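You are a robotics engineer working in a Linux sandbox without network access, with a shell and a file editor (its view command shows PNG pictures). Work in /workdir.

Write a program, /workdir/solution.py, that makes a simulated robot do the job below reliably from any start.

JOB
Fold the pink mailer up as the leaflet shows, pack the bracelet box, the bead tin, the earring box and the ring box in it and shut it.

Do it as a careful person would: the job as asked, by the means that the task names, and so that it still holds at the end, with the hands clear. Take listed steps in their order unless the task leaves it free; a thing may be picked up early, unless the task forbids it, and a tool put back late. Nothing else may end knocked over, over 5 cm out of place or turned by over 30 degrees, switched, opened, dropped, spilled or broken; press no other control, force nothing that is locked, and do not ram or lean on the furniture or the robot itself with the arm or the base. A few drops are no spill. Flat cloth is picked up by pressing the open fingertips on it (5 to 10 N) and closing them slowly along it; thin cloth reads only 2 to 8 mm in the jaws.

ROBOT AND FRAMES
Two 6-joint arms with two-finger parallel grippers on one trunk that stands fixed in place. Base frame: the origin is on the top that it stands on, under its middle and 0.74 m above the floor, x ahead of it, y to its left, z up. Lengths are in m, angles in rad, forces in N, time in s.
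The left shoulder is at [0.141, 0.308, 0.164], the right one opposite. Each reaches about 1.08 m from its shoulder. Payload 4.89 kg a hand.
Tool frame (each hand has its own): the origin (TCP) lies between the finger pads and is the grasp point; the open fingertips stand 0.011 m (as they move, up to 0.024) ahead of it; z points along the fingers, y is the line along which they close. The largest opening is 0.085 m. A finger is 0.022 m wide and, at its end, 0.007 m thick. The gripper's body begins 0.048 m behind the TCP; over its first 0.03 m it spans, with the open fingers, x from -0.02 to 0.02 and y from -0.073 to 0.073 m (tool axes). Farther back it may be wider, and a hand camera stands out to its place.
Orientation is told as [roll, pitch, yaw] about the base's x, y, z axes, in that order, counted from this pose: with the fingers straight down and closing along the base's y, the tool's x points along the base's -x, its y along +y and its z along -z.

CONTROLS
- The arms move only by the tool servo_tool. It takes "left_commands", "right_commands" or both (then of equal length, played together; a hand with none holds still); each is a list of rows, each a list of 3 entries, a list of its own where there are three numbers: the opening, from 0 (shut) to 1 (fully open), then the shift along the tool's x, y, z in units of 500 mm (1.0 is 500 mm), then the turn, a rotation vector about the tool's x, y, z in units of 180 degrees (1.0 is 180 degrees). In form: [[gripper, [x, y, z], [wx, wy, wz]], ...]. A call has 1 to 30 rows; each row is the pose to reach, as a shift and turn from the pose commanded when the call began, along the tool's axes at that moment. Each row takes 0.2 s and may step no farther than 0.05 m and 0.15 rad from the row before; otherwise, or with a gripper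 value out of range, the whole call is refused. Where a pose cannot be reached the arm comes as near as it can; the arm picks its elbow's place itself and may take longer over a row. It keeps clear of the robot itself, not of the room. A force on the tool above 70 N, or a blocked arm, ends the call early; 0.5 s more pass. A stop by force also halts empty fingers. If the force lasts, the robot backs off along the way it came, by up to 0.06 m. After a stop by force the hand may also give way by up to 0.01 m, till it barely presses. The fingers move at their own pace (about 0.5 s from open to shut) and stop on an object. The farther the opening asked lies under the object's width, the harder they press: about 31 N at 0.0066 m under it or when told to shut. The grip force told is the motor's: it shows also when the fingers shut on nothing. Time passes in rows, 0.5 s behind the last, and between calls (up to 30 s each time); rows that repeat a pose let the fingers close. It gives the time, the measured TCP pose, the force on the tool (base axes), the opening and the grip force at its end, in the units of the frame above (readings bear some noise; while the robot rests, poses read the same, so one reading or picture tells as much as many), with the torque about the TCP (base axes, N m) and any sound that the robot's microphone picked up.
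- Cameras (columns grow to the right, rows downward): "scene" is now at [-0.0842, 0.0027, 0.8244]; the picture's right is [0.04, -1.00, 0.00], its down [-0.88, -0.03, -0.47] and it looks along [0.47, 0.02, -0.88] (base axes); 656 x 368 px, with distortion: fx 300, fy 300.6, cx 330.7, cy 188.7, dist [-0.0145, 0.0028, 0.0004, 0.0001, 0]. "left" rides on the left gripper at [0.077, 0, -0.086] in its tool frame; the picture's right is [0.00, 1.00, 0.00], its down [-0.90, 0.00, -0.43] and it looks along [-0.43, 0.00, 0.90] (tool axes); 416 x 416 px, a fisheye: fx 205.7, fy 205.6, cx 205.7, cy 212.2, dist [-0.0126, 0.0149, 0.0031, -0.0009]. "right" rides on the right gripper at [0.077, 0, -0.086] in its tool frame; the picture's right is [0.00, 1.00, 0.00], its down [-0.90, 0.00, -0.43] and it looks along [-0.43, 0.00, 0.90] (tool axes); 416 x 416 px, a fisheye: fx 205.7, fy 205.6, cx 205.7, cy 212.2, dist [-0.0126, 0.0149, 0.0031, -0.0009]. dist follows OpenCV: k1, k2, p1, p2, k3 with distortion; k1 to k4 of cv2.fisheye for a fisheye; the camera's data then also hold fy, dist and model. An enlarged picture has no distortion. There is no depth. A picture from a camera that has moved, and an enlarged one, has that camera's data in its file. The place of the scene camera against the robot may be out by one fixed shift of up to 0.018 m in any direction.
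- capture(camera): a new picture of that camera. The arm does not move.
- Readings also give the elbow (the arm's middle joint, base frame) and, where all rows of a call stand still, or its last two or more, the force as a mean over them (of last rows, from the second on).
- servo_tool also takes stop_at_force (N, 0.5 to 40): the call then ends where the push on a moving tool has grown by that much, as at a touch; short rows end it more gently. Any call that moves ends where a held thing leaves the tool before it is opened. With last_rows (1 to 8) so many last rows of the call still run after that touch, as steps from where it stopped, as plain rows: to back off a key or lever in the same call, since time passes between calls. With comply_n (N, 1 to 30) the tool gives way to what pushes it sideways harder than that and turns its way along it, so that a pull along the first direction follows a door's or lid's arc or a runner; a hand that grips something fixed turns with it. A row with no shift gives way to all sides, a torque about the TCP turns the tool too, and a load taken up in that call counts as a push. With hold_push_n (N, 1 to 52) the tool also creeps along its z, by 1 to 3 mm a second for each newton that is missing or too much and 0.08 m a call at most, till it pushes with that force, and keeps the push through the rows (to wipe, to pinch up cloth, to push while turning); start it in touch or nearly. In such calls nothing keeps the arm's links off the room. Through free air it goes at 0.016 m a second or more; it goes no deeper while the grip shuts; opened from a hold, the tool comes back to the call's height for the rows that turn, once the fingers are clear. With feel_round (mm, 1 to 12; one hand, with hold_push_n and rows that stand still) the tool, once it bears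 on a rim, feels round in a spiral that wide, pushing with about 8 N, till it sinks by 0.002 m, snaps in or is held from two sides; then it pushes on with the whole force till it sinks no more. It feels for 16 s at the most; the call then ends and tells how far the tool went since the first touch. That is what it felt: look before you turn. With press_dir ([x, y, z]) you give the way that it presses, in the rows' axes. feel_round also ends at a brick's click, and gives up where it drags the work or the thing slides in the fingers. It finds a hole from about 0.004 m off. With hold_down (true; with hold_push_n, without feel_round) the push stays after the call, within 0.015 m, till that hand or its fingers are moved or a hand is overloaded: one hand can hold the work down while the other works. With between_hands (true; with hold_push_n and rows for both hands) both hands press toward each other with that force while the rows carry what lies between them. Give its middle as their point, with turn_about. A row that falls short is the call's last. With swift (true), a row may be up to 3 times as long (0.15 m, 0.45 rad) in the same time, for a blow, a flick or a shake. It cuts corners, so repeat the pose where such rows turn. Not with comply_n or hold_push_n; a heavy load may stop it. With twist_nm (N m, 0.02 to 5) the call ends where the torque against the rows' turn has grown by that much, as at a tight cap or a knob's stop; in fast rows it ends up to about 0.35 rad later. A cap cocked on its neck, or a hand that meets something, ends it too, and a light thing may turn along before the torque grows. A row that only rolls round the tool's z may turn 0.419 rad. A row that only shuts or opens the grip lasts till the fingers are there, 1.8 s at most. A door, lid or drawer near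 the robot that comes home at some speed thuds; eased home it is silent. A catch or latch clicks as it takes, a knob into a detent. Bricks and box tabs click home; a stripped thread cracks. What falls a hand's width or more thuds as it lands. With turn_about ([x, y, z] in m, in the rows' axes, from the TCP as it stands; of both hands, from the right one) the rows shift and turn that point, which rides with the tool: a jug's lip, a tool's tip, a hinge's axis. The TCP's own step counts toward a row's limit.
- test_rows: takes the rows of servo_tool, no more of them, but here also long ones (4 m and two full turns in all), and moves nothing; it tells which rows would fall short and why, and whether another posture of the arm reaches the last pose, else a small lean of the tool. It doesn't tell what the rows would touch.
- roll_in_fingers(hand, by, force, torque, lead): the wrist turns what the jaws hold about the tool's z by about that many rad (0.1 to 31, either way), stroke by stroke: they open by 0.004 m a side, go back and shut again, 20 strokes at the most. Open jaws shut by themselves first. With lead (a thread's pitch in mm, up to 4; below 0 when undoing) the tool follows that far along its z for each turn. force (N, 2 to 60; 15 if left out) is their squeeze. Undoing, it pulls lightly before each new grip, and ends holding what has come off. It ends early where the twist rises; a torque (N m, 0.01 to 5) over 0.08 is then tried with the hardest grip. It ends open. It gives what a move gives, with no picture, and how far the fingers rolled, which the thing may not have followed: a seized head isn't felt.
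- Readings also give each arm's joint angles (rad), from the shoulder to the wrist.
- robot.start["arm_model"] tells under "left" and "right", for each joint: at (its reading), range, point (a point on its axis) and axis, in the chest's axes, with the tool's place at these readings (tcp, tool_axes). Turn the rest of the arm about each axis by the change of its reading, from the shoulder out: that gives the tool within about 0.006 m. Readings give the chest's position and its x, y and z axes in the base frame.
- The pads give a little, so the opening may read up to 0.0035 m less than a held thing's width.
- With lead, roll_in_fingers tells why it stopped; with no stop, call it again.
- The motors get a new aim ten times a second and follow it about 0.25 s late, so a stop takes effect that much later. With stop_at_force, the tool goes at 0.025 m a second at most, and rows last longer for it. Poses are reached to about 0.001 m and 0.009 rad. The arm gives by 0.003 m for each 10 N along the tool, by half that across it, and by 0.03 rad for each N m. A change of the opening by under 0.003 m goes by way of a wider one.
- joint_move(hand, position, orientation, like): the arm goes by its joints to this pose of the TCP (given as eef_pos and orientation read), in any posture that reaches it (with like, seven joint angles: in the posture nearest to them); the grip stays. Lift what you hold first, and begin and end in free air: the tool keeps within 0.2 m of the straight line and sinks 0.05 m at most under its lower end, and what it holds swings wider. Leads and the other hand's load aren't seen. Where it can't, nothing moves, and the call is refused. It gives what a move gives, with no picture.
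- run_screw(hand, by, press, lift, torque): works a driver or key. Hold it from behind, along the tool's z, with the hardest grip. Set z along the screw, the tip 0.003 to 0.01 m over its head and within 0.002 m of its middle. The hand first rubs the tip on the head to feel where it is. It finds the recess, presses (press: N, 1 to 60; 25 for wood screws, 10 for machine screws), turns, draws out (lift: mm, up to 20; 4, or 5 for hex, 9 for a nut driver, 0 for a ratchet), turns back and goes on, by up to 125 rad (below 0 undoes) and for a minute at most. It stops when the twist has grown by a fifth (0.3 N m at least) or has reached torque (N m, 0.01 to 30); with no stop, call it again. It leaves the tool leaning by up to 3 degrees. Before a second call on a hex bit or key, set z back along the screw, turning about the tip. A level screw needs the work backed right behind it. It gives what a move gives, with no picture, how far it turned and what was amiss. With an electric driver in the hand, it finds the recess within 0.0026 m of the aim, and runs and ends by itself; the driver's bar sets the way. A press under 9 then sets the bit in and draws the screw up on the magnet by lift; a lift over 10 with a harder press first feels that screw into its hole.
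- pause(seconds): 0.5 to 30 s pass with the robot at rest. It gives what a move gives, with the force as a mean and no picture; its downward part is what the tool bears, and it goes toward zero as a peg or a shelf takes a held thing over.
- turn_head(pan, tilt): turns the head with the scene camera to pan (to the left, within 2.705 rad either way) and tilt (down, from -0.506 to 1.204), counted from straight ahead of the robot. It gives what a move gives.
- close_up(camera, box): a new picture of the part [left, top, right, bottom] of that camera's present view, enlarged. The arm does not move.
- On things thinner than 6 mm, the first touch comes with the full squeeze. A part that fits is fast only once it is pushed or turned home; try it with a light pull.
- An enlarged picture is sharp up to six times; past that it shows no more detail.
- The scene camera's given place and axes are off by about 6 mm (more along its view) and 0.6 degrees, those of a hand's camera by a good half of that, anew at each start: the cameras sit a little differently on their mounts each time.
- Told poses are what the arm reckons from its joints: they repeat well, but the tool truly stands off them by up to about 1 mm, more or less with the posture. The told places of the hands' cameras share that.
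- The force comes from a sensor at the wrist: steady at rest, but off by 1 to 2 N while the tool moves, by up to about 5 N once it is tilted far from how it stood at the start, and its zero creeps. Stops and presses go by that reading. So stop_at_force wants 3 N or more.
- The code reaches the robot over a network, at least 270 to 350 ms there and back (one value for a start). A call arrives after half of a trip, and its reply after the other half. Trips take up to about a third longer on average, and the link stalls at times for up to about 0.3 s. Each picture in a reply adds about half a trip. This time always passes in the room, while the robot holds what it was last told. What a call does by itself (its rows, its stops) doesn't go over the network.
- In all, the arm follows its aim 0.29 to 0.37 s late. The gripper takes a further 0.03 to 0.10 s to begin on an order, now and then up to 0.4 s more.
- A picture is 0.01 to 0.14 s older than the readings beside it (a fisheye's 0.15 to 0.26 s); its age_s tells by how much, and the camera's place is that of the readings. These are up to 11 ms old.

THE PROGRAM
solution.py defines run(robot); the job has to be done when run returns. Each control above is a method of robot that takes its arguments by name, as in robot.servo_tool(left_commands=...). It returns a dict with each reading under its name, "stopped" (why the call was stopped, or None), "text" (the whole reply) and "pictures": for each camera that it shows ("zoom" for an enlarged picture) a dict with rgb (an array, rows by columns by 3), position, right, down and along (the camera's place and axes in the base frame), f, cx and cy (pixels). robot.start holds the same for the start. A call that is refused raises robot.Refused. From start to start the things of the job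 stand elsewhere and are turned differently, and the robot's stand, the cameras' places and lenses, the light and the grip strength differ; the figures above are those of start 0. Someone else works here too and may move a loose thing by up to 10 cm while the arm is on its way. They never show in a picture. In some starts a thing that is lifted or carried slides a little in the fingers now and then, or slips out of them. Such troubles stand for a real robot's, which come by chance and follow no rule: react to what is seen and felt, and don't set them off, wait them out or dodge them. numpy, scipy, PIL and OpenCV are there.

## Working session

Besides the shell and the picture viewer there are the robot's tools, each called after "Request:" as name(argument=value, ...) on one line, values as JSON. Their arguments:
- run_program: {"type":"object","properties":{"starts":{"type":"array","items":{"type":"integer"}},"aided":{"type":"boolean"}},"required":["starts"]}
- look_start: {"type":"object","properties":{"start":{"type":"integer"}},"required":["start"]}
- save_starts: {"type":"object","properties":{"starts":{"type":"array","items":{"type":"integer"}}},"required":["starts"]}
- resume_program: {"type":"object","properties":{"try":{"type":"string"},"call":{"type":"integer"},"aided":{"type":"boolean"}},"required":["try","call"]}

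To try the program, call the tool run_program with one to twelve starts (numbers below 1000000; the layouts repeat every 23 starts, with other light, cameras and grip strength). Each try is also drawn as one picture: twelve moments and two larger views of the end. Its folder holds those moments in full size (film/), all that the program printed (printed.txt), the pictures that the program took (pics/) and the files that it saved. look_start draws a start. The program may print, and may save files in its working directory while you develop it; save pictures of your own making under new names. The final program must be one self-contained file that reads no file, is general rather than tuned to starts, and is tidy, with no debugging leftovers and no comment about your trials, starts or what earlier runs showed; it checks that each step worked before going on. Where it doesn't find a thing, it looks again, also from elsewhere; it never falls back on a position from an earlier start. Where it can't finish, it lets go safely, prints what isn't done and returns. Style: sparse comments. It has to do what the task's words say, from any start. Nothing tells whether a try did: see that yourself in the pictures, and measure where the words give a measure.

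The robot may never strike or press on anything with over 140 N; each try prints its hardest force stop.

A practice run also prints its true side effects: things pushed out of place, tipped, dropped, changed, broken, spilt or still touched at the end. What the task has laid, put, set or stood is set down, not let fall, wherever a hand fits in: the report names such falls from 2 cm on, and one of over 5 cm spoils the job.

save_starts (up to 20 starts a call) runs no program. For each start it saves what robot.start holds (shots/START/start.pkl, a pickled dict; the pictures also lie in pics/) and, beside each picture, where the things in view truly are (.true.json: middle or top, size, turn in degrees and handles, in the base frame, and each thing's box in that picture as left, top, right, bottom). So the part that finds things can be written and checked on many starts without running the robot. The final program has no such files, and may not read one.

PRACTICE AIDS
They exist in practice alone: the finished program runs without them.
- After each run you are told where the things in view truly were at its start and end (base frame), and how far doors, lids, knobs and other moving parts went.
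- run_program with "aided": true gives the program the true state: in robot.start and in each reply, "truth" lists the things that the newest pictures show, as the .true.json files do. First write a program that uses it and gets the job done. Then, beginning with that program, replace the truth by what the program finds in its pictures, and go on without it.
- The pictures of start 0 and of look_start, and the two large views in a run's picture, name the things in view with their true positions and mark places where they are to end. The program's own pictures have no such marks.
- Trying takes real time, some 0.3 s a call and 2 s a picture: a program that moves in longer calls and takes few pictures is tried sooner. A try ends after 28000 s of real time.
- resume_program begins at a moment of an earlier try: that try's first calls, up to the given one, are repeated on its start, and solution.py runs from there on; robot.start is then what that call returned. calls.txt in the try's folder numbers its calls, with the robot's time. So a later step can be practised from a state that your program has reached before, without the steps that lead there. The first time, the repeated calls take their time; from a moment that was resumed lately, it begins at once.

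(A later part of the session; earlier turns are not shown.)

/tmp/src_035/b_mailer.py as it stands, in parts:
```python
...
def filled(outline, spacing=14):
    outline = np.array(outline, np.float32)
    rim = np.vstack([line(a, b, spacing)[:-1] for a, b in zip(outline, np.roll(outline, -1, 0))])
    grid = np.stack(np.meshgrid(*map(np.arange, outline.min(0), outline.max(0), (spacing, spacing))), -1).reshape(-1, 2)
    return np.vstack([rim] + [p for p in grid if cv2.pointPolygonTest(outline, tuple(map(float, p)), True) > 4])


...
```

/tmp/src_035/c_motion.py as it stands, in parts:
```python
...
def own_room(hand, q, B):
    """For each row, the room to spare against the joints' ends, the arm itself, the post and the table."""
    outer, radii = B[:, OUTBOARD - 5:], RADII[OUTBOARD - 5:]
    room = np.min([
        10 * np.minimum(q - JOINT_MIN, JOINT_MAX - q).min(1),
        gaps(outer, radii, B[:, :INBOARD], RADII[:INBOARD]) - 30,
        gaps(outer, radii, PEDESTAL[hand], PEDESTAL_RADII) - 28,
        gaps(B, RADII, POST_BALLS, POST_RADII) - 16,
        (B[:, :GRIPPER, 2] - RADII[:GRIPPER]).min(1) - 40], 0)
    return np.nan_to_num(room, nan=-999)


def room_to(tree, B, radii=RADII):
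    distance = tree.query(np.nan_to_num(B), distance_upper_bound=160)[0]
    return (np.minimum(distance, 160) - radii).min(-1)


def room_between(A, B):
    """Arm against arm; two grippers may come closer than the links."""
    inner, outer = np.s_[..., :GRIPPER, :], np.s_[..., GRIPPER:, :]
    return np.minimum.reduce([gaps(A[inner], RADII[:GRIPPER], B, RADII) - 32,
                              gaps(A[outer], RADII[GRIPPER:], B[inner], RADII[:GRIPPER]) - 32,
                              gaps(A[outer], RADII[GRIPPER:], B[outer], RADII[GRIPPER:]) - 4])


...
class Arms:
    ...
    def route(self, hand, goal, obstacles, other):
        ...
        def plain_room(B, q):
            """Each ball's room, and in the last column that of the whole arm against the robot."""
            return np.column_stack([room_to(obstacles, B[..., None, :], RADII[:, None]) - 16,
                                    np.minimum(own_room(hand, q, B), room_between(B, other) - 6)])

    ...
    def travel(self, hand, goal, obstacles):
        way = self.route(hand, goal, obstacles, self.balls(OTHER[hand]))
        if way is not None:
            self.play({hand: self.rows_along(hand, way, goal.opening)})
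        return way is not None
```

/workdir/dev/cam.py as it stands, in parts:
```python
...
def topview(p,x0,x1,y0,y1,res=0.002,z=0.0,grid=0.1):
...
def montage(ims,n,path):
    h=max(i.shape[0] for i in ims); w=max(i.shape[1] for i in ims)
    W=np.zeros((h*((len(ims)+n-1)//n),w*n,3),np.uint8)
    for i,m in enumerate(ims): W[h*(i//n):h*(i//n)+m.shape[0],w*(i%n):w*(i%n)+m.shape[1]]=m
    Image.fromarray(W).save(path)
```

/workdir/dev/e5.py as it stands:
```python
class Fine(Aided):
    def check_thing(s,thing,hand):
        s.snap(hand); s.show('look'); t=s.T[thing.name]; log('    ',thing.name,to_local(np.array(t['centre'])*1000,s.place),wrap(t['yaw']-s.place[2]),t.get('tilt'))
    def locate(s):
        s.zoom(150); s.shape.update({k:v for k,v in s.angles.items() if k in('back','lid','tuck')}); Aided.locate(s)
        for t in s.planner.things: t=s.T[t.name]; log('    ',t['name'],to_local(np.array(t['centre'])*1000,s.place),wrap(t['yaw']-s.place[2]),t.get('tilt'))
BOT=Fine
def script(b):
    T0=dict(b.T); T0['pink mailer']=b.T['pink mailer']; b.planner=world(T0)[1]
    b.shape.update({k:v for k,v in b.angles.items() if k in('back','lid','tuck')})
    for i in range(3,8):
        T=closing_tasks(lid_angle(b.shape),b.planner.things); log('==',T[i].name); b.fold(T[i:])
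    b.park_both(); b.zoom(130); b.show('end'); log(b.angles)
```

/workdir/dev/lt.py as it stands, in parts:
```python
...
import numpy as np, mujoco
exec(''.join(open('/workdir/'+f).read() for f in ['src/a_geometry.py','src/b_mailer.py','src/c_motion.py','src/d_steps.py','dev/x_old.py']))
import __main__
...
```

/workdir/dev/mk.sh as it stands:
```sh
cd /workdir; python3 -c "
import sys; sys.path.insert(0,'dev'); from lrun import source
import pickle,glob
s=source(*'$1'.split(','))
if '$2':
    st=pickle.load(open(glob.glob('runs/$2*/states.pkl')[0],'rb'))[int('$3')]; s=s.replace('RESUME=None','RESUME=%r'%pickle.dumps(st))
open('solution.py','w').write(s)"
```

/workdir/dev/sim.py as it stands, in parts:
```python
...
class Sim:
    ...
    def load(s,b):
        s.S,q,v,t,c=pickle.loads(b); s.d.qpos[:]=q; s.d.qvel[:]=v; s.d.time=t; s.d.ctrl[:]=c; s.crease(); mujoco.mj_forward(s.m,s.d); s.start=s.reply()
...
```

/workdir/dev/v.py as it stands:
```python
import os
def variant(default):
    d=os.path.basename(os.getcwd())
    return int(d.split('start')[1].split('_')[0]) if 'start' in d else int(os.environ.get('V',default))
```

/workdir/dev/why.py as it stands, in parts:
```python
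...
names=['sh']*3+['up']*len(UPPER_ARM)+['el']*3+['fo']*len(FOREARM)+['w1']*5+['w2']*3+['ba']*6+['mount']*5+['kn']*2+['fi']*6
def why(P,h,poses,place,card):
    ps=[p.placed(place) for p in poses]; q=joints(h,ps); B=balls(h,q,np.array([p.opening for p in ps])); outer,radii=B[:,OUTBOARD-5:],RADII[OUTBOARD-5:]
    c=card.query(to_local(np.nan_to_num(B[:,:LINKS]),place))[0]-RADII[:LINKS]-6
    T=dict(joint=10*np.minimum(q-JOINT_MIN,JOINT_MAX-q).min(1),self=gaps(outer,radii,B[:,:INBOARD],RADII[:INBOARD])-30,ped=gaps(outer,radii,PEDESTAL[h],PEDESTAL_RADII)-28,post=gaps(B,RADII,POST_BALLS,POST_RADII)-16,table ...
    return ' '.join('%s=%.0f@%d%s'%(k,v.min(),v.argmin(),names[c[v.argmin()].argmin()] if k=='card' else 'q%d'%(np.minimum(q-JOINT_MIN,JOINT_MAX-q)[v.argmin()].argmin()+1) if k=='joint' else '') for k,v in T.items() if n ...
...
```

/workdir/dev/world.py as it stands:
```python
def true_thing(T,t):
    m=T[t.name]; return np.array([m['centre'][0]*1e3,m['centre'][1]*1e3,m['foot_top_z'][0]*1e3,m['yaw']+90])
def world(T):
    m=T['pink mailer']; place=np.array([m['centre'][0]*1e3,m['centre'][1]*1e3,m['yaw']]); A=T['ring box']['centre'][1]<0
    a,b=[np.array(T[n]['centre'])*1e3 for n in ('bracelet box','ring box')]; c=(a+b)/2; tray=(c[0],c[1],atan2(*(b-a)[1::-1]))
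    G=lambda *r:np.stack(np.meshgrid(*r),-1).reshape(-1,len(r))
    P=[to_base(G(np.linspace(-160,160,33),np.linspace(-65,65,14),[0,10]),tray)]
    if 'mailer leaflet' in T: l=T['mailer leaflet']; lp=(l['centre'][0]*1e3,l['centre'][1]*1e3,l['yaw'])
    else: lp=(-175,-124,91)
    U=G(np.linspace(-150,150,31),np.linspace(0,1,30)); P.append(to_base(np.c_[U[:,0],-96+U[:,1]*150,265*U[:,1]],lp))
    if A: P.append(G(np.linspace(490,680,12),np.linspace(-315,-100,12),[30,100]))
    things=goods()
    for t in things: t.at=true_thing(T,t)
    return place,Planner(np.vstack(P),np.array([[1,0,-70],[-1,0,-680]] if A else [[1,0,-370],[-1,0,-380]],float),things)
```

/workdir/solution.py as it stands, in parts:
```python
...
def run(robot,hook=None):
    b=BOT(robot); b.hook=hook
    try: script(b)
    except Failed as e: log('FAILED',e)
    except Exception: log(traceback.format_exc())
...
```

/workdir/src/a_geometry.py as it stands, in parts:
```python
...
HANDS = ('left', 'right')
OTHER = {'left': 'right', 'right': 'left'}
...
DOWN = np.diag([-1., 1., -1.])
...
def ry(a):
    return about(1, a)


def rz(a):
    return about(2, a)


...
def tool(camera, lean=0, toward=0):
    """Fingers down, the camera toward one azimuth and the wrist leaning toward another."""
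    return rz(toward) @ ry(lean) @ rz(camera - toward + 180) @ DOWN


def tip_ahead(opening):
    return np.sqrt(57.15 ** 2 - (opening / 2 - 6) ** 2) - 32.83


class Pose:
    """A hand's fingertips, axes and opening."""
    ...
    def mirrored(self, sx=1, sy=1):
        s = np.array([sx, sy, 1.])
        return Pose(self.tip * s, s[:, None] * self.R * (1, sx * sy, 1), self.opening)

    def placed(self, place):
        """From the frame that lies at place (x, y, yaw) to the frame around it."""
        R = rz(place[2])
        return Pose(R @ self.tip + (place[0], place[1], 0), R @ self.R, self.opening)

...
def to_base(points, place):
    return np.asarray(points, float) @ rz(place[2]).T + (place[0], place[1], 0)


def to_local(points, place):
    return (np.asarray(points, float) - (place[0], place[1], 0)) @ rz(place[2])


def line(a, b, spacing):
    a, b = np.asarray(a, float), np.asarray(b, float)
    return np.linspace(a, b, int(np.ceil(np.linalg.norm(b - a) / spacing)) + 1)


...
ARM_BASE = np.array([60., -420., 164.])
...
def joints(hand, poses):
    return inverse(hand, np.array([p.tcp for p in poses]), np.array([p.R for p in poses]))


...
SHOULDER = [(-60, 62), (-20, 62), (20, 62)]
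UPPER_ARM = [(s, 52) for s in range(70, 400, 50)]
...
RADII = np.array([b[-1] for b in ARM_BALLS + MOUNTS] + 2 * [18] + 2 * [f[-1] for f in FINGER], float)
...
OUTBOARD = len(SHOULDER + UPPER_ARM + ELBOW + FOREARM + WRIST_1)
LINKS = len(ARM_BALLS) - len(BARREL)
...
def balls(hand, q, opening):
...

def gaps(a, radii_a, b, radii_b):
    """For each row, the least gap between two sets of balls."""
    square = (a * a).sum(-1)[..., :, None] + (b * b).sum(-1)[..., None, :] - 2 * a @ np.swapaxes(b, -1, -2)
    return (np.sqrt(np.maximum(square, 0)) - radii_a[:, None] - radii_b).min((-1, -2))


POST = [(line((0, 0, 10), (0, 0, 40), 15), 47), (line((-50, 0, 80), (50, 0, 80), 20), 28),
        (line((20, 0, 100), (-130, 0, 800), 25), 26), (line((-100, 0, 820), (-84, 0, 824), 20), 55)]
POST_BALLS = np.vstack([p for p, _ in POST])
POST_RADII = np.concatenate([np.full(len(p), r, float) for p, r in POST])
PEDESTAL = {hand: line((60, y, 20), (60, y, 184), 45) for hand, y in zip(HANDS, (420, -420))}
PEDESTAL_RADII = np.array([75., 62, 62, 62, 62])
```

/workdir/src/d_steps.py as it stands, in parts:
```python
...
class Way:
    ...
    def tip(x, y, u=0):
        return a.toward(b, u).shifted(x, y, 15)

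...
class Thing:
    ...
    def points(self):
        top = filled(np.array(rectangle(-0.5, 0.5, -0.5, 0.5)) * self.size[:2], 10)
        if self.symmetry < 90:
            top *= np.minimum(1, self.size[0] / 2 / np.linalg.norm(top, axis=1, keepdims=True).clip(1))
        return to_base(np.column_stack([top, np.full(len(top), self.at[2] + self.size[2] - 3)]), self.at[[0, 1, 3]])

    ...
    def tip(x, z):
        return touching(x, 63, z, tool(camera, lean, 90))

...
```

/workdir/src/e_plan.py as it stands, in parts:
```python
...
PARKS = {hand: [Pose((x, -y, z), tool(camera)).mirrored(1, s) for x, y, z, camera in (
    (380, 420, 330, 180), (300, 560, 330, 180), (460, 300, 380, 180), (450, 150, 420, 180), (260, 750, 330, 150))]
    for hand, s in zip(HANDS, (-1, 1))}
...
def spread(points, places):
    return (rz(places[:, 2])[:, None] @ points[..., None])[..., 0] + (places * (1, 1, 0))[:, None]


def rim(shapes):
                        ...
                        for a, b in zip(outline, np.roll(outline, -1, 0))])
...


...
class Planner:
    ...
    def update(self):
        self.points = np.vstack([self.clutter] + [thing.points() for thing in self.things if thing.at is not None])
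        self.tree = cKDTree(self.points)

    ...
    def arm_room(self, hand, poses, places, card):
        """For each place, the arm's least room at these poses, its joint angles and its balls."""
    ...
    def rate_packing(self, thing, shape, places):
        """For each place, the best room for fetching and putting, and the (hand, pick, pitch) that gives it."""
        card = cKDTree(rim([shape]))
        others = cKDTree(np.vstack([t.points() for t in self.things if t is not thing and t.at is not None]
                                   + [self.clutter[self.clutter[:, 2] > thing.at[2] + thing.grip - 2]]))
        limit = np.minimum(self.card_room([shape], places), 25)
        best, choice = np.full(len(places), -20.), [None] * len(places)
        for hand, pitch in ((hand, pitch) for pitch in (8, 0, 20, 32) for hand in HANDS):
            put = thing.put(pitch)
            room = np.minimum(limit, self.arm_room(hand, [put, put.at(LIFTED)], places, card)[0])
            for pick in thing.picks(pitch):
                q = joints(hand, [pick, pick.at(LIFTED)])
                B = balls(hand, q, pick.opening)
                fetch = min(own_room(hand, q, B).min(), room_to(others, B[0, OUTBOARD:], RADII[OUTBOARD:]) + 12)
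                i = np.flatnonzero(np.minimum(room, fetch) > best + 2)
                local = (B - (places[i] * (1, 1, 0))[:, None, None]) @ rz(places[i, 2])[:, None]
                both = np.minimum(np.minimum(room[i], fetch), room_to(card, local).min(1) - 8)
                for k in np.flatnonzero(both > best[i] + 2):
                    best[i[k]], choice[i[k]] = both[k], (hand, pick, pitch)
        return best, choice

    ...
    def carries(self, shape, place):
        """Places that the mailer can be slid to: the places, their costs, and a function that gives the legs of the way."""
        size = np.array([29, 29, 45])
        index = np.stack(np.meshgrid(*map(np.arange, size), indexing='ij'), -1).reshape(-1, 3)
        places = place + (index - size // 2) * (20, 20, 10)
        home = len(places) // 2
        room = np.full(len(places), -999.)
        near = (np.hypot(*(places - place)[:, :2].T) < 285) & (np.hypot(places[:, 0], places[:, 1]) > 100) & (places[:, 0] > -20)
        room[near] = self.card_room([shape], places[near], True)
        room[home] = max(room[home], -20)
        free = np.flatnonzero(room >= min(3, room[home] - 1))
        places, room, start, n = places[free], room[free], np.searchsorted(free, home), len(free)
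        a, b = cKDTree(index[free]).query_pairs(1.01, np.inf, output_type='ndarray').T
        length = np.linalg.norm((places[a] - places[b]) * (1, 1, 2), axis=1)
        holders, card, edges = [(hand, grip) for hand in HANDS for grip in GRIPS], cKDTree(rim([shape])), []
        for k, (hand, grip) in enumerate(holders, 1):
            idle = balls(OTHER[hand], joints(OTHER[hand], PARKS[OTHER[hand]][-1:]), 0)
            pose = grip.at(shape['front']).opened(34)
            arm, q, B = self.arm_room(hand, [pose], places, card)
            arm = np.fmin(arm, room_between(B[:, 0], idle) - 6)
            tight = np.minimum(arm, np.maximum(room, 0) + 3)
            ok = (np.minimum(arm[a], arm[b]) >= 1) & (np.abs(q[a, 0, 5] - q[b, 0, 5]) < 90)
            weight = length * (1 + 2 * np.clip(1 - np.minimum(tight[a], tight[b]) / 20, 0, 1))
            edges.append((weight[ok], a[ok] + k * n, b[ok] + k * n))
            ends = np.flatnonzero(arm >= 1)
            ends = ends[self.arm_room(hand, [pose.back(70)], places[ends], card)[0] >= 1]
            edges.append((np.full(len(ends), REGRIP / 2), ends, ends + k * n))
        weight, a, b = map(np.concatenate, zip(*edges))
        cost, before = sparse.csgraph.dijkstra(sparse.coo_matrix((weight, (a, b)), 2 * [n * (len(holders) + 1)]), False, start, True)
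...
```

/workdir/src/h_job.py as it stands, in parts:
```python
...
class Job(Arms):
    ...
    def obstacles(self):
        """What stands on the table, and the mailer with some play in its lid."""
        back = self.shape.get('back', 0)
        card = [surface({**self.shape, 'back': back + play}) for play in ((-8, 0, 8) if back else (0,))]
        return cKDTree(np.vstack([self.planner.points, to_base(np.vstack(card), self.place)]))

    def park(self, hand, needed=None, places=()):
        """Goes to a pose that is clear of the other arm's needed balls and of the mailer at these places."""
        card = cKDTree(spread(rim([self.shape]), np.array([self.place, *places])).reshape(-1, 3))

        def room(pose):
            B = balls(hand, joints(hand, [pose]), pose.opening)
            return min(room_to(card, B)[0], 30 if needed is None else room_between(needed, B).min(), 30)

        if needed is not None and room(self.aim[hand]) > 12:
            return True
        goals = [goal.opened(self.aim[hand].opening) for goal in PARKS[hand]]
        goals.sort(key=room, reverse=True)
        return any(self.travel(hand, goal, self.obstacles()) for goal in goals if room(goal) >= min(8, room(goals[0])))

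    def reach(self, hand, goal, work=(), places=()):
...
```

```bash
cd /workdir; cut -c1-220 runs/036_start12/log.txt | grep -v -E "taken|times; it"; cat /tmp/pa.txt /tmp/pb.txt
```

```text
== bracelet box
214 travel t599/4 [0 0 1 0]  | l[-352.7   94.   114.8] F[-0.8 -0.7  1.2] w64
215 look t599/10 [0 0 1 0]  | l[-352.7   94.   114.8] F[-0.8 -0.7  1.2] w64
     bracelet box [-352.7   94.1   16. ] -28.0 0
216 pack t601/13 [0 0 1 0]  | l[-352.7   93.3   35.9] F[-0.3 -0.5  1.3] w64
217 pack t603/15 [0 0 1 0]  | l[-353.    93.8   16.2] F[-0.2 -0.6  1.1] w64
218 pack t606/19 [0 0 1 0]  | l[-352.8   94.    16.9] F[-0.5 -0.4  0.6] w46
219 pack t607/23 [0 0 1 0]  | l[-353.3   93.5  116.2] F[-0.1 -1.1 -0.4] w46
220 travel t611/29 [0 0 1 0]  | l[-36.2  -0.4 116. ] F[-0.7 -0.3  0.8] w46
221 look t611/35 [0 0 1 0]  | l[-36.2  -0.4 116. ] F[-0.7 -0.3  0.8] w46
     bracelet box [-36.1  -0.3 114. ] -90.0 10
222 pack t613/37 [0 0 1 0]  | l[-36.4  -0.1  25.7] F[-0.3 -0.8  1.2] w46
223 pack t615/40 [0 0 1 0]  | l[-36.7  -0.   18.2] F[-1.2 -0.9  1.3] w46
    > stopped in row 3 (left hand): the force on the tool changed by as much as was asked; the commanded pose now lies on the row's line, as far along as the tool got
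224 pack t616/43 [0 0 1 0]  | l[-36.3  -0.4  17.9] F[-1.  -0.9  1.1] w55
225 pack t618/45 [0 0 1 0]  | l[-31.5  -4.6 115.7] F[-0.6 -1.3  1. ] w55
   place [ 267. -143.  -76.]
     bracelet box [-37.1  -0.   12. ] -90.0 0
     bead tin [-386.4   25.2   17. ] -31.0 0
     earring box [-421.7  -46.3   17. ] -22.0 0
     ring box [-458.1 -117.7   17. ] -30.0 0
== bead tin
227 travel t622/53 [0 0 1 0]  | l[-238.5  247.7  420.8] F[ 0.2 -0.5 -0.1] w55
228 travel t629/60 [0 0 1 0]  | r[-386.4   25.   115.8] F[ 0.1 -0.1 -0.3] w75
229 look t629/67 [0 0 1 0]  | r[-386.4   25.   115.8] F[ 0.1 -0.1 -0.3] w75
     bead tin [-386.4   25.2   17. ] -31.0 0
230 pack t631/68 [0 0 1 0]  | r[-386.5   25.3   40.7] F[-0.2 -0.   0.2] w75
231 pack t632/70 [0 0 1 0]  | r[-386.8   25.5   17.9] F[0.3 0.  0.4] w75
232 pack t634/72 [0 0 1 0]  | r[-386.4   25.3   19. ] F[ 0.  -0.4 -1.2] w56
233 pack t636/75 [0 0 1 0]  | r[-386.3   25.7  116.5] F[ 0.1 -0.7 -1.4] w56
234 travel t641/82 [0 0 1 0]  | r[ 31.1  -0.5 116.5] F[-0.1  0.9  0.6] w55
235 look t641/87 [0 0 1 0]  | r[ 31.1  -0.5 116.5] F[-0.1  0.9  0.6] w55
     bead tin [ 30.6  -1.4 121. ] -151.0 13
236 pack t643/90 [0 0 1 0]  | r[30.9 -0.5 29.2] F[0.7 1.1 0.7] w55
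237 pack t644/92 [0 0 1 0]  | r[31.  -0.2 16.4] F[-0.   0.8  0.5] w55
238 pack t646/94 [0 0 1 0]  | r[30.5 -0.2 15.2] F[0.6 0.5 1.1] w64
239 pack t648/95 [0 0 1 0]  | r[ 26.3  -4.2 115.2] F[0.2 0.5 0.5] w64
   place [ 267. -143.  -76.]
     bracelet box [-42.4  -0.8  12. ] -90.0 0
     bead tin [32.7 -0.9 13. ] -153.0 0
     earring box [-421.7  -46.3   17. ] -22.0 0
     ring box [-458.1 -117.7   17. ] -30.0 0
== earring box
241 travel t650/101 [0 0 1 0]  | l[-238.4  247.7  420.8] F[-0.1 -0.1  0.2] w55
243 travel t658/107 [0 0 1 0]  | r[-417.7  -43.6  129.3] F[0.4 0.1 0. ] w70
    > right hand out of reach, approached as far as the arm can: row 3 (row 3: the arm would meet the other arm; short by 0.009 m and 0.017 rad)
FAILED a move fell short: out of reach
12 [ 247 -132   93] fw:l02(25)
    carry r8*16->[227 -92 -37] bw:l02(10) rbe:r03(11) rfe:r23(21) row:l00(11)
    carry r7*5->[ 287 -152  -77] lbe:l02(22) lfe:l12(18) low:l02(22) liw:l00(17) riw:r01(22) rw:r00(22) lw:l00(22) t:l00(22) bb:l08(13) bt:r08(22) eb:r08(21) rb:r08(22) l:l10(14) 65s
0 [ 221 -152  120] fw:l01(-3)
    carry r8*14->[ 281 -112  -10] bw:l00(15) rbe:l15(18) rfe:l04(19)
    carry r7*7->[ 281 -172  -70] row:r00(7) lbe:l02(20) lfe:l12(7) low:l02(22) liw:l01(22) riw:r04(22) rw:r00(22) lw:l00(22) t:l00(22) bb:l08(13) bt:r08(22) eb:r08(21) rb:r08(22)
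    carry r9*2->[ 281 -152  -80] l:r01(16) 127s
7 [ 43 153 -78] shove r->[ 30 211 -78] fw:l12(11)
    carry r2*5->[  30  191 -118] bw:r41(3)
    carry l6*9->[110 191 -48] rbe:r03(10) rfe:r03(10) row:r02(10)
    carry r8*9->[ 10 171   2] lbe:l10(8) lfe:l00(8)
    carry r8*7->[130 151   2] low:l00(16)
    carry r6*10->[270 131  92] liw:r00(14)
    carry l0*19->[250  91 272] riw:r04(2) rw:r00(23) lw:l00(14) t:l00(16) bb:l08(14) bt:l08(24) eb:l08(24) rb:l08(24)
    carry r8*4->[210  91 302] l:l10(17) 163s
```

```bash
cd /workdir; cat > dev/p4.py <<'E'
from why import *
import pickle
st=pickle.load(open('runs/036_start12/states.pkl','rb'))[243]
r=st['reply']; B={}
for h in HANDS:
    R=Rotation.from_euler('xyz',r[h+'_orientation']).as_matrix()@DOWN; w=1000*r[h+'_grip_width']; p=Pose(1000*np.array(r[h+'_eef_pos'])+tip_ahead(w)*R[:,2],R,w)
    q=joints(h,[p]); B[h]=balls(h,q,w)[0]; print(h,p.tip.round(),q.round(),np.degrees(r[h+'_joint angles']).round())
D=np.linalg.norm(B['left'][:,None]-B['right'][None],axis=-1)-RADII[:,None]-RADII
for k in np.argsort(D.ravel())[:8]: i,j=divmod(k,len(RADII)); print(names[i],i,names[j],j,D[i,j].round(1))
for p in PARKS['left']: print(p.tip,room_between(B['right'][None],balls('left',joints('left',[p]),0)))
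E
dev/py dev/p4.py; cat /tmp/pa.txt /tmp/pb.txt | tail -n +8; grep -h "would meet" runs/*/log.txt | cut -c1-170 | sort | uniq -c
```

```text
left [450. 148. 421.] [[19. -3. 79. 76. 90. 19.]] [19. -3.  0. 79. 76. 90. 19.]
right [124. 252. 129.] [[  70.   28.   85.  111.   82. -100.]] [  70.   28.    0.   85.  111.   82. -100.]
up 3 mount 35 22.6
up 4 mount 35 31.7
sh 0 fi 47 34.1
sh 1 fi 47 37.6
sh 1 fi 46 39.0
sh 0 fi 46 39.4
sh 2 mount 35 39.9
sh 1 fi 45 40.5
[380. 420. 330.] [-86.68625527]
[300. 560. 330.] [-98.48467837]
[460. 300. 380.] [-46.6674368]
[450. 150. 420.] [-10.04046952]
[260. 750. 330.] [-52.63800718]
7 [ 43 153 -78] shove r->[ 30 211 -78] fw:l12(11)
    carry r2*5->[  30  191 -118] bw:r41(3)
    carry l6*9->[110 191 -48] rbe:r03(10) rfe:r03(10) row:r02(10)
    carry r8*9->[ 10 171   2] lbe:l10(8) lfe:l00(8)
    carry r8*7->[130 151   2] low:l00(16)
    carry r6*10->[270 131  92] liw:r00(14)
    carry l0*19->[250  91 272] riw:r04(2) rw:r00(23) lw:l00(14) t:l00(16) bb:l08(14) bt:l08(24) eb:l08(24) rb:l08(24)
    carry r8*4->[210  91 302] l:l10(17) 163s
      1     > left hand out of reach, approached as far as the arm can: row 1 (row 1: the arm would meet the robot's body; short by 0.003 m and 0.0 rad)
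      1     > left hand out of reach, approached as far as the arm can: row 14 (row 14: the arm would meet the other arm; short by 0.016 m and 0.0 rad)
      1     > left hand out of reach, approached as far as the arm can: row 3 (row 3: the arm would meet the robot's body; short by 0.012 m and 0.0 rad)
      1     > left hand out of reach, approached as far as the arm can: row 5 (row 5: the arm would meet the other arm; short by 0.01 m and 0.017 rad)
      1     > right hand out of reach, approached as far as the arm can: row 10 (row 10: the arm would meet the robot's body; short by 0.003 m and 0.0 rad)
      1     > right hand out of reach, approached as far as the arm can: row 15 (row 15: the arm would meet the robot's body; short by 0.009 m and 0.0 rad)
      1     > right hand out of reach, approached as far as the arm can: row 2 (row 2: the arm would meet the robot's body; short by 0.004 m and 0.0 rad)
      1     > right hand out of reach, approached as far as the arm can: row 23 (row 23: the arm would meet the other arm; short by 0.023 m and 0.07 rad)
      1     > right hand out of reach, approached as far as the arm can: row 26 (row 26: the arm would meet the other arm; short by 0.005 m and 0.017 rad)
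      1     > right hand out of reach, approached as far as the arm can: row 3 (row 3: the arm would meet the other arm; short by 0.009 m and 0.017 rad)
      1 -0.1 right hand would fall short: row 8, 9, 10, 11, 12 (row 8: the arm would meet the robot's body; short by 0.016 m and 0.0 rad; another posture of the arm reaches the l
      1 -0.22 right hand would fall short: row 4, 5, 6, 7, 8, 9, 10, 11, 12 (row 4: the arm would meet the robot's body; short by 0.033 m and 0.0 rad; another posture of the arm 
      1 right hand would fall short: row 3, 4, 5, 6, 7 (row 3: the arm would meet the robot's body; short by 0.046 m and 0.0 rad; no clear posture reaches the last pose from here
```

```bash
cd /workdir; cat > /tmp/tv.py <<'E'
from cam import *
ims=[]
for s,z in ((11,0),(11,-0.74),(2,0),(17,-0.74)):
    p=load(f'shots/{s}/pics/000_scene.png'); ims.append(topview(p,-0.5,1.1,-1.3,1.3,0.0033,z))
montage(ims,2,'m1.png')
E
dev/py /tmp/tv.py
```

```text
(no output)
```

View /workdir/m1.png

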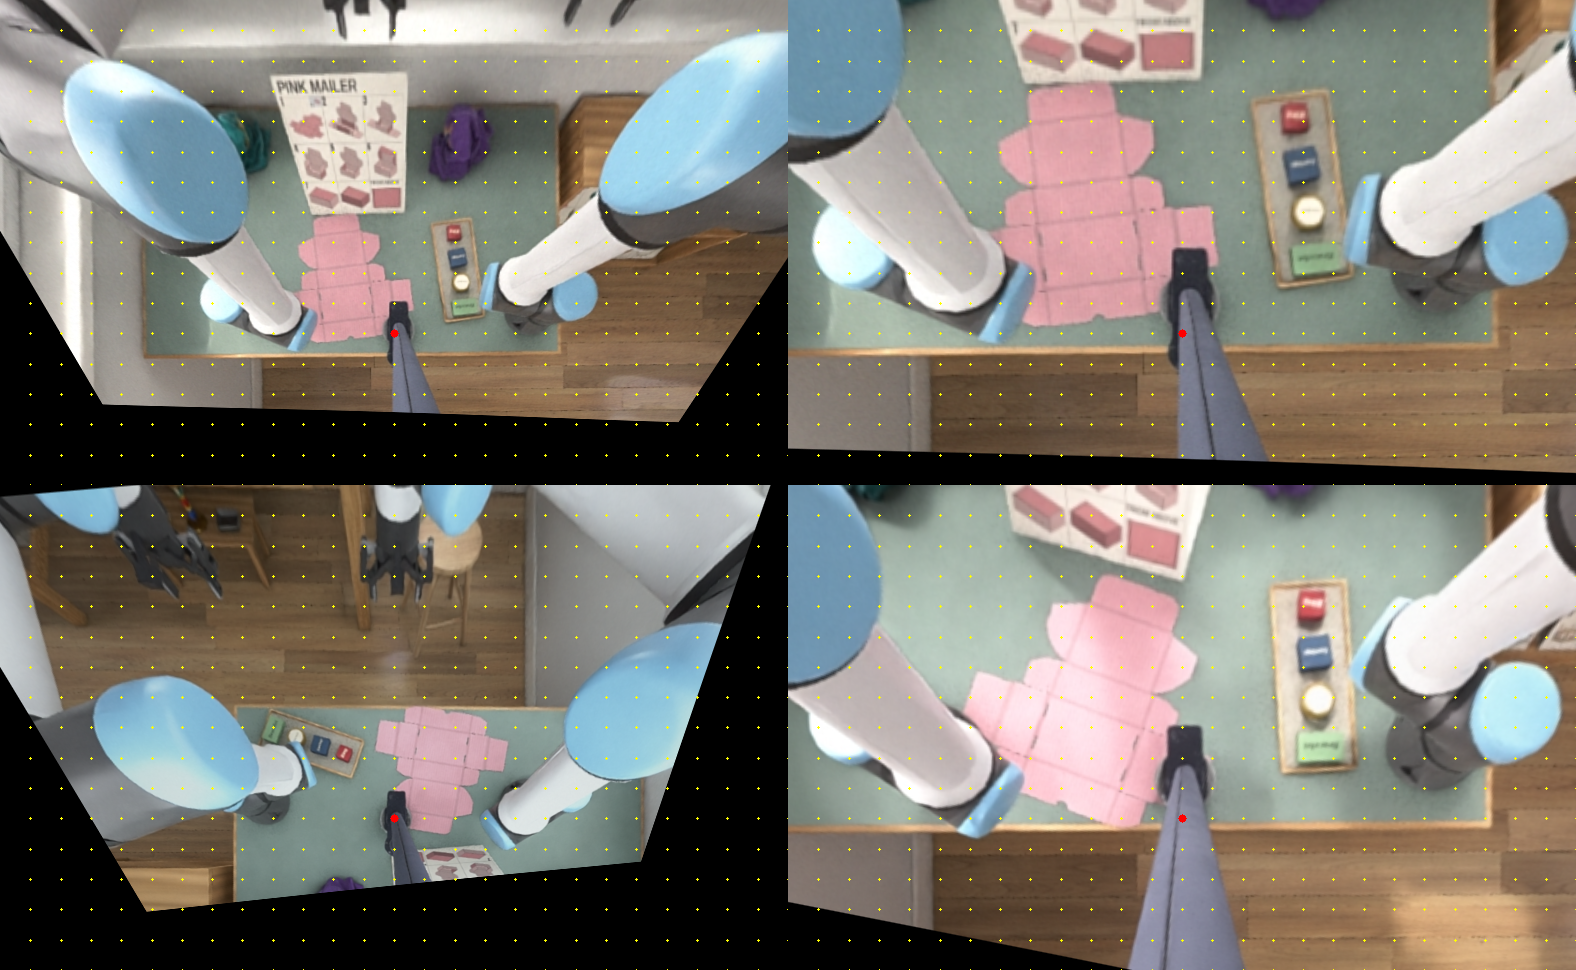

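```bash
cd /workdir; pkill -f plan.py; cat /tmp/pa.txt /tmp/pb.txt | tail -n +7 | cut -c1-200; cat > /tmp/prof.py <<'E'
import cProfile,pstats,sys
sys.argv=['x','11']
cProfile.run(open('/workdir/dev/plan.py').read(),'/tmp/prof.out')
pstats.Stats('/tmp/prof.out').sort_stats('tottime').print_stats(14); pstats.Stats('/tmp/prof.out').sort_stats('cumtime').print_stats(16)
E
dev/py /tmp/prof.py | cut -c1-170 | grep -v '^$'
```

```text
    carry r9*2->[ 281 -152  -80] l:r01(16) 127s
2 [ 246 -152   81] fw:l02(25)
    carry r8*7->[ 286 -232   21] bw:l01(8) rbe:l13(8) rfe:l03(8)
    carry r8*4->[ 226 -172   41] row:l02(20)
    carry r5*13->[ 286 -152  -79] lbe:l02(25) lfe:l12(18) low:l02(14) liw:l00(21) riw:r01(25) rw:r00(25) lw:l00(25) t:l00(25) bb:l08(13) bt:r08(25) eb:r08(25) rb:l08(25) l:l10(15) 71s
7 [ 43 153 -78] shove r->[ 30 211 -78] fw:l12(11)
    carry r2*5->[  30  191 -118] bw:r41(3)
    carry l6*9->[110 191 -48] rbe:r03(10) rfe:r03(10) row:r02(10)
    carry r8*9->[ 10 171   2] lbe:l10(8) lfe:l00(8)
    carry r8*7->[130 151   2] low:l00(16)
    carry r6*10->[270 131  92] liw:r00(14)
    carry l0*19->[250  91 272] riw:r04(2) rw:r00(23) lw:l00(14) t:l00(16) bb:l08(14) bt:l08(24) eb:l08(24) rb:l08(24)
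    carry r8*4->[210  91 302] l:l10(17) 163s
11 [ 94 168 -83] shove l->[ 89 203 -83] fw:l92(10)
    carry r2*4->[  49  183 -113] bw:r61(5)
    carry l6*7->[129 163 -63] rbe:r03(18) rfe:r32(5) row:r03(18)
    carry l5*19->[209 123 117] lbe:r02(21) lfe:r12(13) low:r02(10)
    carry l0*14->[249 163 247] liw:l01(24) riw:r04(9) rw:r00(14)
    carry r1*3->[209 143 257] lw:l00(25) t:l00(25) bb:l08(14) bt:l00(25) eb:r08(25) rb:l08(25) l:l10(7) 135s
11 [ 94 168 -83] shove l->[ 89 203 -83] fw:l92(10)
    carry r2*4->[  49  183 -113] bw:r61(5)
    carry l6*7->[129 163 -63] rbe:r03(18) rfe:r32(5) row:r03(18)
    carry l5*19->[209 123 117] lbe:r02(21) lfe:r12(13) low:r02(10)
    carry l0*14->[249 163 247] liw:l01(24) riw:r04(9) rw:r00(14)
    carry r1*3->[209 143 257] lw:l00(25) t:l00(25) bb:l08(14) bt:l00(25) eb:r08(25) rb:l08(25) l:l10(7) 118s
Thu Dec 24 04:56:44 2026    /tmp/prof.out
         9228943 function calls (9210028 primitive calls) in 118.231 seconds
   Ordered by: internal time
   List reduced from 2705 to 14 due to restriction <14>
   ncalls  tottime  percall  cumtime  percall filename:lineno(function)
    13565   58.406    0.004   59.780    0.004 <string>:316(room_to)
    65783   37.832    0.001   44.705    0.001 <string>:227(gaps)
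   439061    7.423    0.000    7.423    0.000 {method 'reduce' of 'numpy.ufunc' objects}
     6692    1.412    0.000    3.685    0.001 <string>:213(balls)
     6064    0.848    0.000   82.636    0.014 <string>:839(arm_room)
     7145    0.800    0.000    0.924    0.000 <string>:794(spread)
     6692    0.662    0.000    1.459    0.000 <string>:172(inverse)
   192189    0.648    0.000    0.648    0.000 <string>:22(sin)
     6692    0.551    0.000    1.189    0.000 <string>:149(links)
      102    0.454    0.004   52.958    0.519 <string>:873(rate)
     6592    0.396    0.000   29.208    0.004 <string>:304(own_room)
Thu Dec 24 04:56:44 2026    /tmp/prof.out
         9228943 function calls (9210028 primitive calls) in 118.231 seconds
   Ordered by: cumulative time
   List reduced from 2705 to 16 due to restriction <16>
   ncalls  tottime  percall  cumtime  percall filename:lineno(function)
    536/1    0.022    0.000  118.235  118.235 {built-in method builtins.exec}
        5    0.006    0.001  115.893   23.179 <string>:948(new_place)
     6064    0.848    0.000   82.636    0.014 <string>:839(arm_room)
        5    0.280    0.056   64.766   12.953 <string>:909(carries)
    13565   58.406    0.004   59.780    0.004 <string>:316(room_to)
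      102    0.454    0.004   52.958    0.519 <string>:873(rate)
    65783   37.832    0.001   44.705    0.001 <string>:227(gaps)
     6592    0.396    0.000   29.208    0.004 <string>:304(own_room)
      108    0.170    0.002   18.604    0.172 <string>:826(card_room)
    15209    0.130    0.000   12.732    0.001 <string>:321(room_between)
   439061    7.423    0.000    7.423    0.000 {method 'reduce' of 'numpy.ufunc' objects}
   121596    0.068    0.000    3.820    0.000 {method 'min' of 'numpy.ndarray' objects}
     6692    1.412    0.000    3.685    0.001 <string>:213(balls)
   131999    0.049    0.000    3.479    0.000 {method 'sum' of 'numpy.ndarray' objects}
```

```bash
cd /workdir; python3 - <<'E'
import re
p='src/a_geometry.py'; s=open(p).read()
a=s.index("def gaps(")
s=s[:a]+'''def gaps(a, radii_a, b, radii_b):
    """For each row, the least gap between two sets of balls."""
    a, b = np.float32(a), np.float32(b)
    square = (a * a).sum(-1)[..., :, None] + (b * b).sum(-1)[..., None, :] - 2 * a @ np.swapaxes(b, -1, -2)
    return (np.sqrt(np.abs(square)) - np.float32(radii_a[:, None] + radii_b)).min((-1, -2))


class Cloud:
    """Points to keep clear of. A grid tells which of them is the nearest."""

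    def __init__(self, points, cell=12):
        self.points, self.cell, self.low = points, cell, points.min(0) - 90
        owner = np.full(np.int_((points.max(0) + 90 - self.low) / cell), -1, np.int32)
        owner[tuple(np.int_((points - self.low) / cell).T)] = np.arange(len(points))
        self.nearest = owner[tuple(ndimage.distance_transform_edt(owner < 0, return_distances=False, return_indices=True))]

    def room(self, B, radii=RADII):
        """For each row of balls, the least gap to the points."""
        cells = np.nan_to_num((B - self.low) / self.cell).astype(int)
        away = B - self.points[self.nearest.ravel()[np.ravel_multi_index(np.moveaxis(cells, -1, 0), self.nearest.shape, 'clip')]]
        return (np.sqrt(np.einsum('...i,...i', away, away)) - radii).min(-1)


def grid(*ranges):
    return np.stack(np.meshgrid(*ranges, indexing='ij'), -1).reshape(-1, len(ranges))


POST = [(line((0, 0, 10), (0, 0, 40), 15), 47), (line((-50, 0, 80), (50, 0, 80), 20), 28),
        (line((20, 0, 100), (-130, 0, 800), 25), 26), (line((-100, 0, 820), (-84, 0, 824), 20), 55)]
POST_BALLS = np.vstack([p for p, _ in POST])
POST_RADII = np.concatenate([np.full(len(p), r, float) for p, r in POST])
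ROUND = (rz(np.arange(120) * 137.5) @ ry(np.degrees(np.arccos(np.linspace(-1, 1, 120)))))[..., 2]
POST_SKIN = Cloud((POST_BALLS[:, None] + POST_RADII[:, None, None] * ROUND).reshape(-1, 3), 6)
PEDESTAL = {hand: line((60, y, 20), (60, y, 184), 45) for hand, y in zip(HANDS, (420, -420))}
PEDESTAL_RADII = np.array([75., 62, 62, 62, 62])
WORKSPACE = np.array([[-400, -820], [750, 820]])
'''
open(p,'w').write(s)
p='src/b_mailer.py'; s=open(p).read()
s=s.replace("""    grid = np.stack(np.meshgrid(*map(np.arange, outline.min(0), outline.max(0), (spacing, spacing))), -1).reshape(-1, 2)
    return np.vstack([rim] + [p for p in grid if""","""    inner = grid(*map(np.arange, outline.min(0), outline.max(0), (spacing, spacing)))
    return np.vstack([rim] + [p for p in inner if""")
open(p,'w').write(s)
p='src/c_motion.py'; s=open(p).read()
s=s.replace("""        gaps(B, RADII, POST_BALLS, POST_RADII) - 16,
""","""        gaps(outer, radii, PEDESTAL[OTHER[hand]], PEDESTAL_RADII) - 34,
        POST_SKIN.room(B) - 16,
        (np.minimum(B[..., :2] - WORKSPACE[0], WORKSPACE[1] - B[..., :2]) - RADII[:, None]).min((1, 2)),
""")
a=s.index("def room_to("); b=s.index("def room_between(")
s=s[:a]+s[b:]
s=s.replace("room_to(obstacles, B[..., None, :], RADII[:, None])","obstacles.room(B[..., None, :], RADII[:, None])")
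open(p,'w').write(s)
for p in ('src/e_plan.py','src/h_job.py','dev/why.py'):
    s=open(p).read()
    s=re.sub(r"room_to\(([\w.]+), ?",r"\1.room(",s)
    s=s.replace("cKDTree(rim(","Cloud(rim(").replace("cKDTree(self.points)","Cloud(self.points)").replace("cKDTree(np.vstack([t.points","Cloud(np.vstack([t.points").replace("self.tree","self.cloud").replace("P.tree","P.cloud")
    s=s.replace("return cKDTree(np.vstack([self.planner.points, to_base(np.vstack(card), self.place)]))","return Cloud(np.vstack([self.planner.points, to_base(np.vstack(card), self.place)]), 9)")
    s=s.replace("cKDTree(spread(","Cloud(spread(")
    s=s.replace("card.query(to_local(np.nan_to_num(B[:,:LINKS]),place))[0]-RADII[:LINKS]-6","card.room(to_local(np.nan_to_num(B[:,:LINKS]),place)[...,None,:],RADII[:LINKS,None])-6")
    if 'e_plan' in p:
        a=s.index("PARKS = "); b=s.index("REGRIP,")
        s=s[:a]+'''PARKS = {hand: [Pose((radius, 0, 360), tool(160)).placed((*ARM_BASE[:2], turn)).mirrored(1, s) for turn, radius in (
    (0, 330), (0, 480), (25, 500), (-35, 330), (-25, 480), (-70, 280), (-110, 280), (-138, 300), (-138, 400))]
    for hand, s in zip(HANDS, (-1, 1))}
'''+s[b:]
        s=s.replace("""            idle = balls(OTHER[hand], joints(OTHER[hand], PARKS[OTHER[hand]][-1:]), 0)
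""","").replace("""            arm, q, B = self.arm_room(hand, [pose], places, card)
            arm = np.fmin(arm, room_between(B[:, 0], idle) - 6)
""","""            arm, q, _ = self.arm_room(hand, [pose], places, card)
""")
        s=s.replace("index = np.stack(np.meshgrid(*map(np.arange, size), indexing='ij'), -1).reshape(-1, 3)","index = grid(*map(np.arange, size))")
        s=s.replace("""        room = np.minimum(own_room(hand, q, B), self.cloud.room(B[:, OUTBOARD:], RADII[OUTBOARD:]) - 3)
""","""        room = np.fmin(own_room(hand, q, B), self.cloud.room(B[:, OUTBOARD:], RADII[OUTBOARD:]) - 3)
""")
        s=s.replace("""            room[part] = np.minimum(room[part], self.cloud.room(P, 6))""","""            room[part] = np.minimum(room[part], self.cloud.room(P, 8))""")
    open(p,'w').write(s)
E
cat > /tmp/pk.py <<'E'
from why import *
for p in PARKS['right']:
    q=joints('right',[p]); B=balls('right',q,60); print(p.tip.round(),q.round(),own_room('right',q,B).round(),B[0,len(SHOULDER+UPPER_ARM)].round())
E
dev/py /tmp/pk.py; dev/py /tmp/prof.py | cut -c1-170 | grep -v '^$' | head -24
```

```text
[ 390. -420.  360.] [[-24. -25. 104.  78.  90.  -4.]] [62.] [ -96. -321.  548.]
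[ 540. -420.  360.] [[-16.  -4.  88.  84.  90.   4.]] [62.] [  39. -386.  588.]
[ 513. -209.  360.] [[ 9. -1. 86. 85. 90.  4.]] [62.] [  47. -395.  589.]
[ 330. -609.  360.] [[-59. -25. 104.  78.  90.  -4.]] [62.] [ -11. -250.  548.]
[ 495. -623.  360.] [[-41.  -4.  88.  84.  90.   4.]] [62.] [  56. -380.  588.]
[ 156. -683.  360.] [[-99. -33. 107.  74.  90.  -9.]] [62.] [ 121. -195.  520.]
[ -36. -683.  360.] [[-139.  -33.  107.   74.   90.   -9.]] [62.] [ 252. -287.  520.]
[-163. -621.  360.] [[-165.  -30.  106.   76.   90.   -7.]] [55.] [ 272. -389.  532.]
[-237. -688.  360.] [[-158.  -15.   98.   82.   90.    0.]] [62.] [ 174. -402.  574.]
11 [ 94 168 -83] shove l->[ 89 203 -83] fw:l92(10)
    carry r2*5->[  49  183 -113] bw:r61(5)
    carry l6*7->[129 163 -63] rbe:r03(18) rfe:r32(6) row:r03(18)
    carry l5*19->[209 123 117] lbe:r02(24) lfe:r12(13) low:r02(10)
    carry r4*14->[249 163 247] liw:l01(23) riw:r04(9) rw:r00(15)
    carry r4*3->[209 143 257] lw:l00(25) t:l00(25) bb:l00(15) bt:r08(23) eb:r08(23) rb:l08(25) l:l10(7) 32s
Thu Dec 24 04:57:54 2026    /tmp/prof.out
         9388181 function calls (9369264 primitive calls) in 31.959 seconds
   Ordered by: internal time
   List reduced from 2712 to 14 due to restriction <14>
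   ncalls  tottime  percall  cumtime  percall filename:lineno(function)
    64458    5.258    0.000    8.897    0.000 <string>:227(gaps)
    19618    4.706    0.000    7.761    0.000 <string>:243(room)
   414178    4.403    0.000    4.403    0.000 {method 'reduce' of 'numpy.ufunc' objects}
     6413    1.998    0.000   11.664    0.002 <string>:328(own_room)
     6413    1.355    0.000    3.557    0.001 <string>:213(balls)
    19618    0.842    0.000    0.842    0.000 {built-in method numpy._core._multiarray_umath.c_einsum}
     6938    0.789    0.000    0.909    0.000 <string>:815(spread)
     5885    0.727    0.000   21.318    0.004 <string>:860(arm_room)
     6413    0.617    0.000    1.346    0.000 <string>:172(inverse)
   185567    0.617    0.000    0.617    0.000 <string>:22(sin)
```

```bash
cd /workdir; python3 - <<'E'
p='src/h_job.py'; s=open(p).read()
s=s.replace("""        goals.sort(key=room, reverse=True)
        return any(self.travel(hand, goal, self.obstacles()) for goal in goals if room(goal) >= min(8, room(goals[0])))
""","""        rooms, obstacles = np.array([room(goal) for goal in goals]), self.obstacles()
        way = np.abs(joints(hand, goals) - joints(hand, [self.aim[hand]]))[:, :3].sum(1)
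        return any(self.travel(hand, goals[i], obstacles) for i in np.argsort(0.1 * way - rooms) if rooms[i] >= np.clip(rooms.max(), 2, 8))
""")
open(p,'w').write(s)
E
(dev/py dev/plan.py 12 0 2 4 8 14 16 19 22 1 3 5 > /tmp/pa.txt 2>&1 &) ; (dev/py dev/plan.py 7 11 15 17 21 6 9 10 13 18 20 > /tmp/pb.txt 2>&1 &); dev/mk.sh v.py,e5.py 034_start12 213
```

```text
(no output)
```

Request:
resume_program(try="034_start12", call=213, aided=true)

```text
start 12: the program ran to its end; ended at 769 s after 75 calls; force stops 0; side effects: none; picture: runs/037_start12/film.png
truly, at the start (base frame, m): pink mailer middle [0.247, -0.132, 0.001], turned 93.0 degrees; bracelet box middle [0.273, 0.222, 0.016], turned -104.0 degrees; pink mailer inside top [0.243, -0.133, 0.002], turned 93.0 degrees; bead tin middle [0.198, 0.238, 0.017], turned -107.0 degrees; earring box middle [0.12, 0.255, 0.017], turned -98.0 degrees; ring box middle [0.042, 0.273, 0.017], turned -106.0 degrees; pink mailer right front ear middle [0.327, -0.02, 0.001], turned to -0.0 degrees (shut 90.0, open 0.0); pink mailer front wall middle [0.334, -0.128, 0.001], turned to 0.0 degrees (shut 90.0, open 0.0); pink mailer right outer wall middle [0.242, -0.016, 0.001], turned to -0.0 degrees (shut 90.0, open 0.0); pink mailer right wall top middle [0.24, 0.018, 0.001], turned to 0.0 degrees (shut 90.0, open 0.0); pink mailer left front ear middle [0.338, -0.236, 0.001], turned to -0.0 degrees (shut 90.0, open 0.0); pink mailer right inner wall middle [0.239, 0.051, 0.001], turned to 0.0 degrees (shut 90.0, open 0.0); pink mailer left outer wall middle [0.253, -0.249, 0.001], turned to -0.0 degrees (shut 90.0, open 0.0); pink mailer right back ear middle [0.157, -0.028, 0.001], turned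 to 0.0 degrees (shut 90.0, open 0.0); pink mailer back wall middle [0.16, -0.137, 0.001], turned to -0.0 degrees (shut 90.0, open 0.0); pink mailer left wall top middle [0.255, -0.283, 0.001], turned to 0.0 degrees (shut 90.0, open 0.0)
truly, at the end (base frame, m): pink mailer middle [0.266, -0.144, 0.001], turned -76.0 degrees; bracelet box middle [0.254, -0.102, 0.012], turned -165.0 degrees; pink mailer inside top [0.27, -0.143, 0.002], turned -76.0 degrees; bead tin middle [0.273, -0.175, 0.013], turned -166.0 degrees; earring box middle [0.257, -0.11, 0.033], turned -166.0 degrees; ring box middle [0.273, -0.177, 0.035], turned -166.0 degrees; pink mailer right wall top middle [0.287, -0.225, 0.063], turned to 92.3 degrees (shut 90.0, open 0.0); pink mailer right outer wall middle [0.288, -0.227, 0.032], turned to 89.6 degrees (shut 90.0, open 0.0); pink mailer right lid wing middle [0.285, -0.218, 0.038], turned to 93.7 degrees (shut 90.0, open 0.0); pink mailer right inner wall middle [0.287, -0.222, 0.032], turned to 87.1 degrees (shut 90.0, open 0.0); pink mailer right front ear middle [0.257, -0.233, 0.031], turned to 89.5 degrees (shut 90.0, open 0.0); pink mailer lid middle [0.266, -0.144, 0.061], turned to 91.0 degrees (shut 90.0, open 0.0)
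truly, parts that move: pink mailer right front ear turns from 90 (shut) to 0 (open) degrees: -0 at the start, -0 to 89.5 on the way, 89.5 at the end; pink mailer front wall turns from 90 (shut) to 0 (open) degrees: 0 at the start, 0 to 89.9 on the way, 89.2 at the end; pink mailer right outer wall turns from 90 (shut) to 0 (open) degrees: -0 at the start, -0 to 89.6 on the way, 89.6 at the end; pink mailer right wall top turns from 90 (shut) to 0 (open) degrees: 0 at the start, 0 to 92.5 on the way, 92.3 at the end; pink mailer left front ear turns from 90 (shut) to 0 (open) degrees: -0 at the start, -0 to 90.1 on the way, 89.5 at the end; pink mailer right inner wall turns from 90 (shut) to 0 (open) degrees: 0 at the start, 0 to 87.2 on the way, 87.1 at the end; pink mailer left outer wall turns from 90 (shut) to 0 (open) degrees: -0 at the start, -0 to 90.4 on the way, 89.6 at the end; pink mailer right back ear turns from 90 (shut) to 0 (open) degrees: 0 at the start, 0 to 0 on the way, 0 at the end
```

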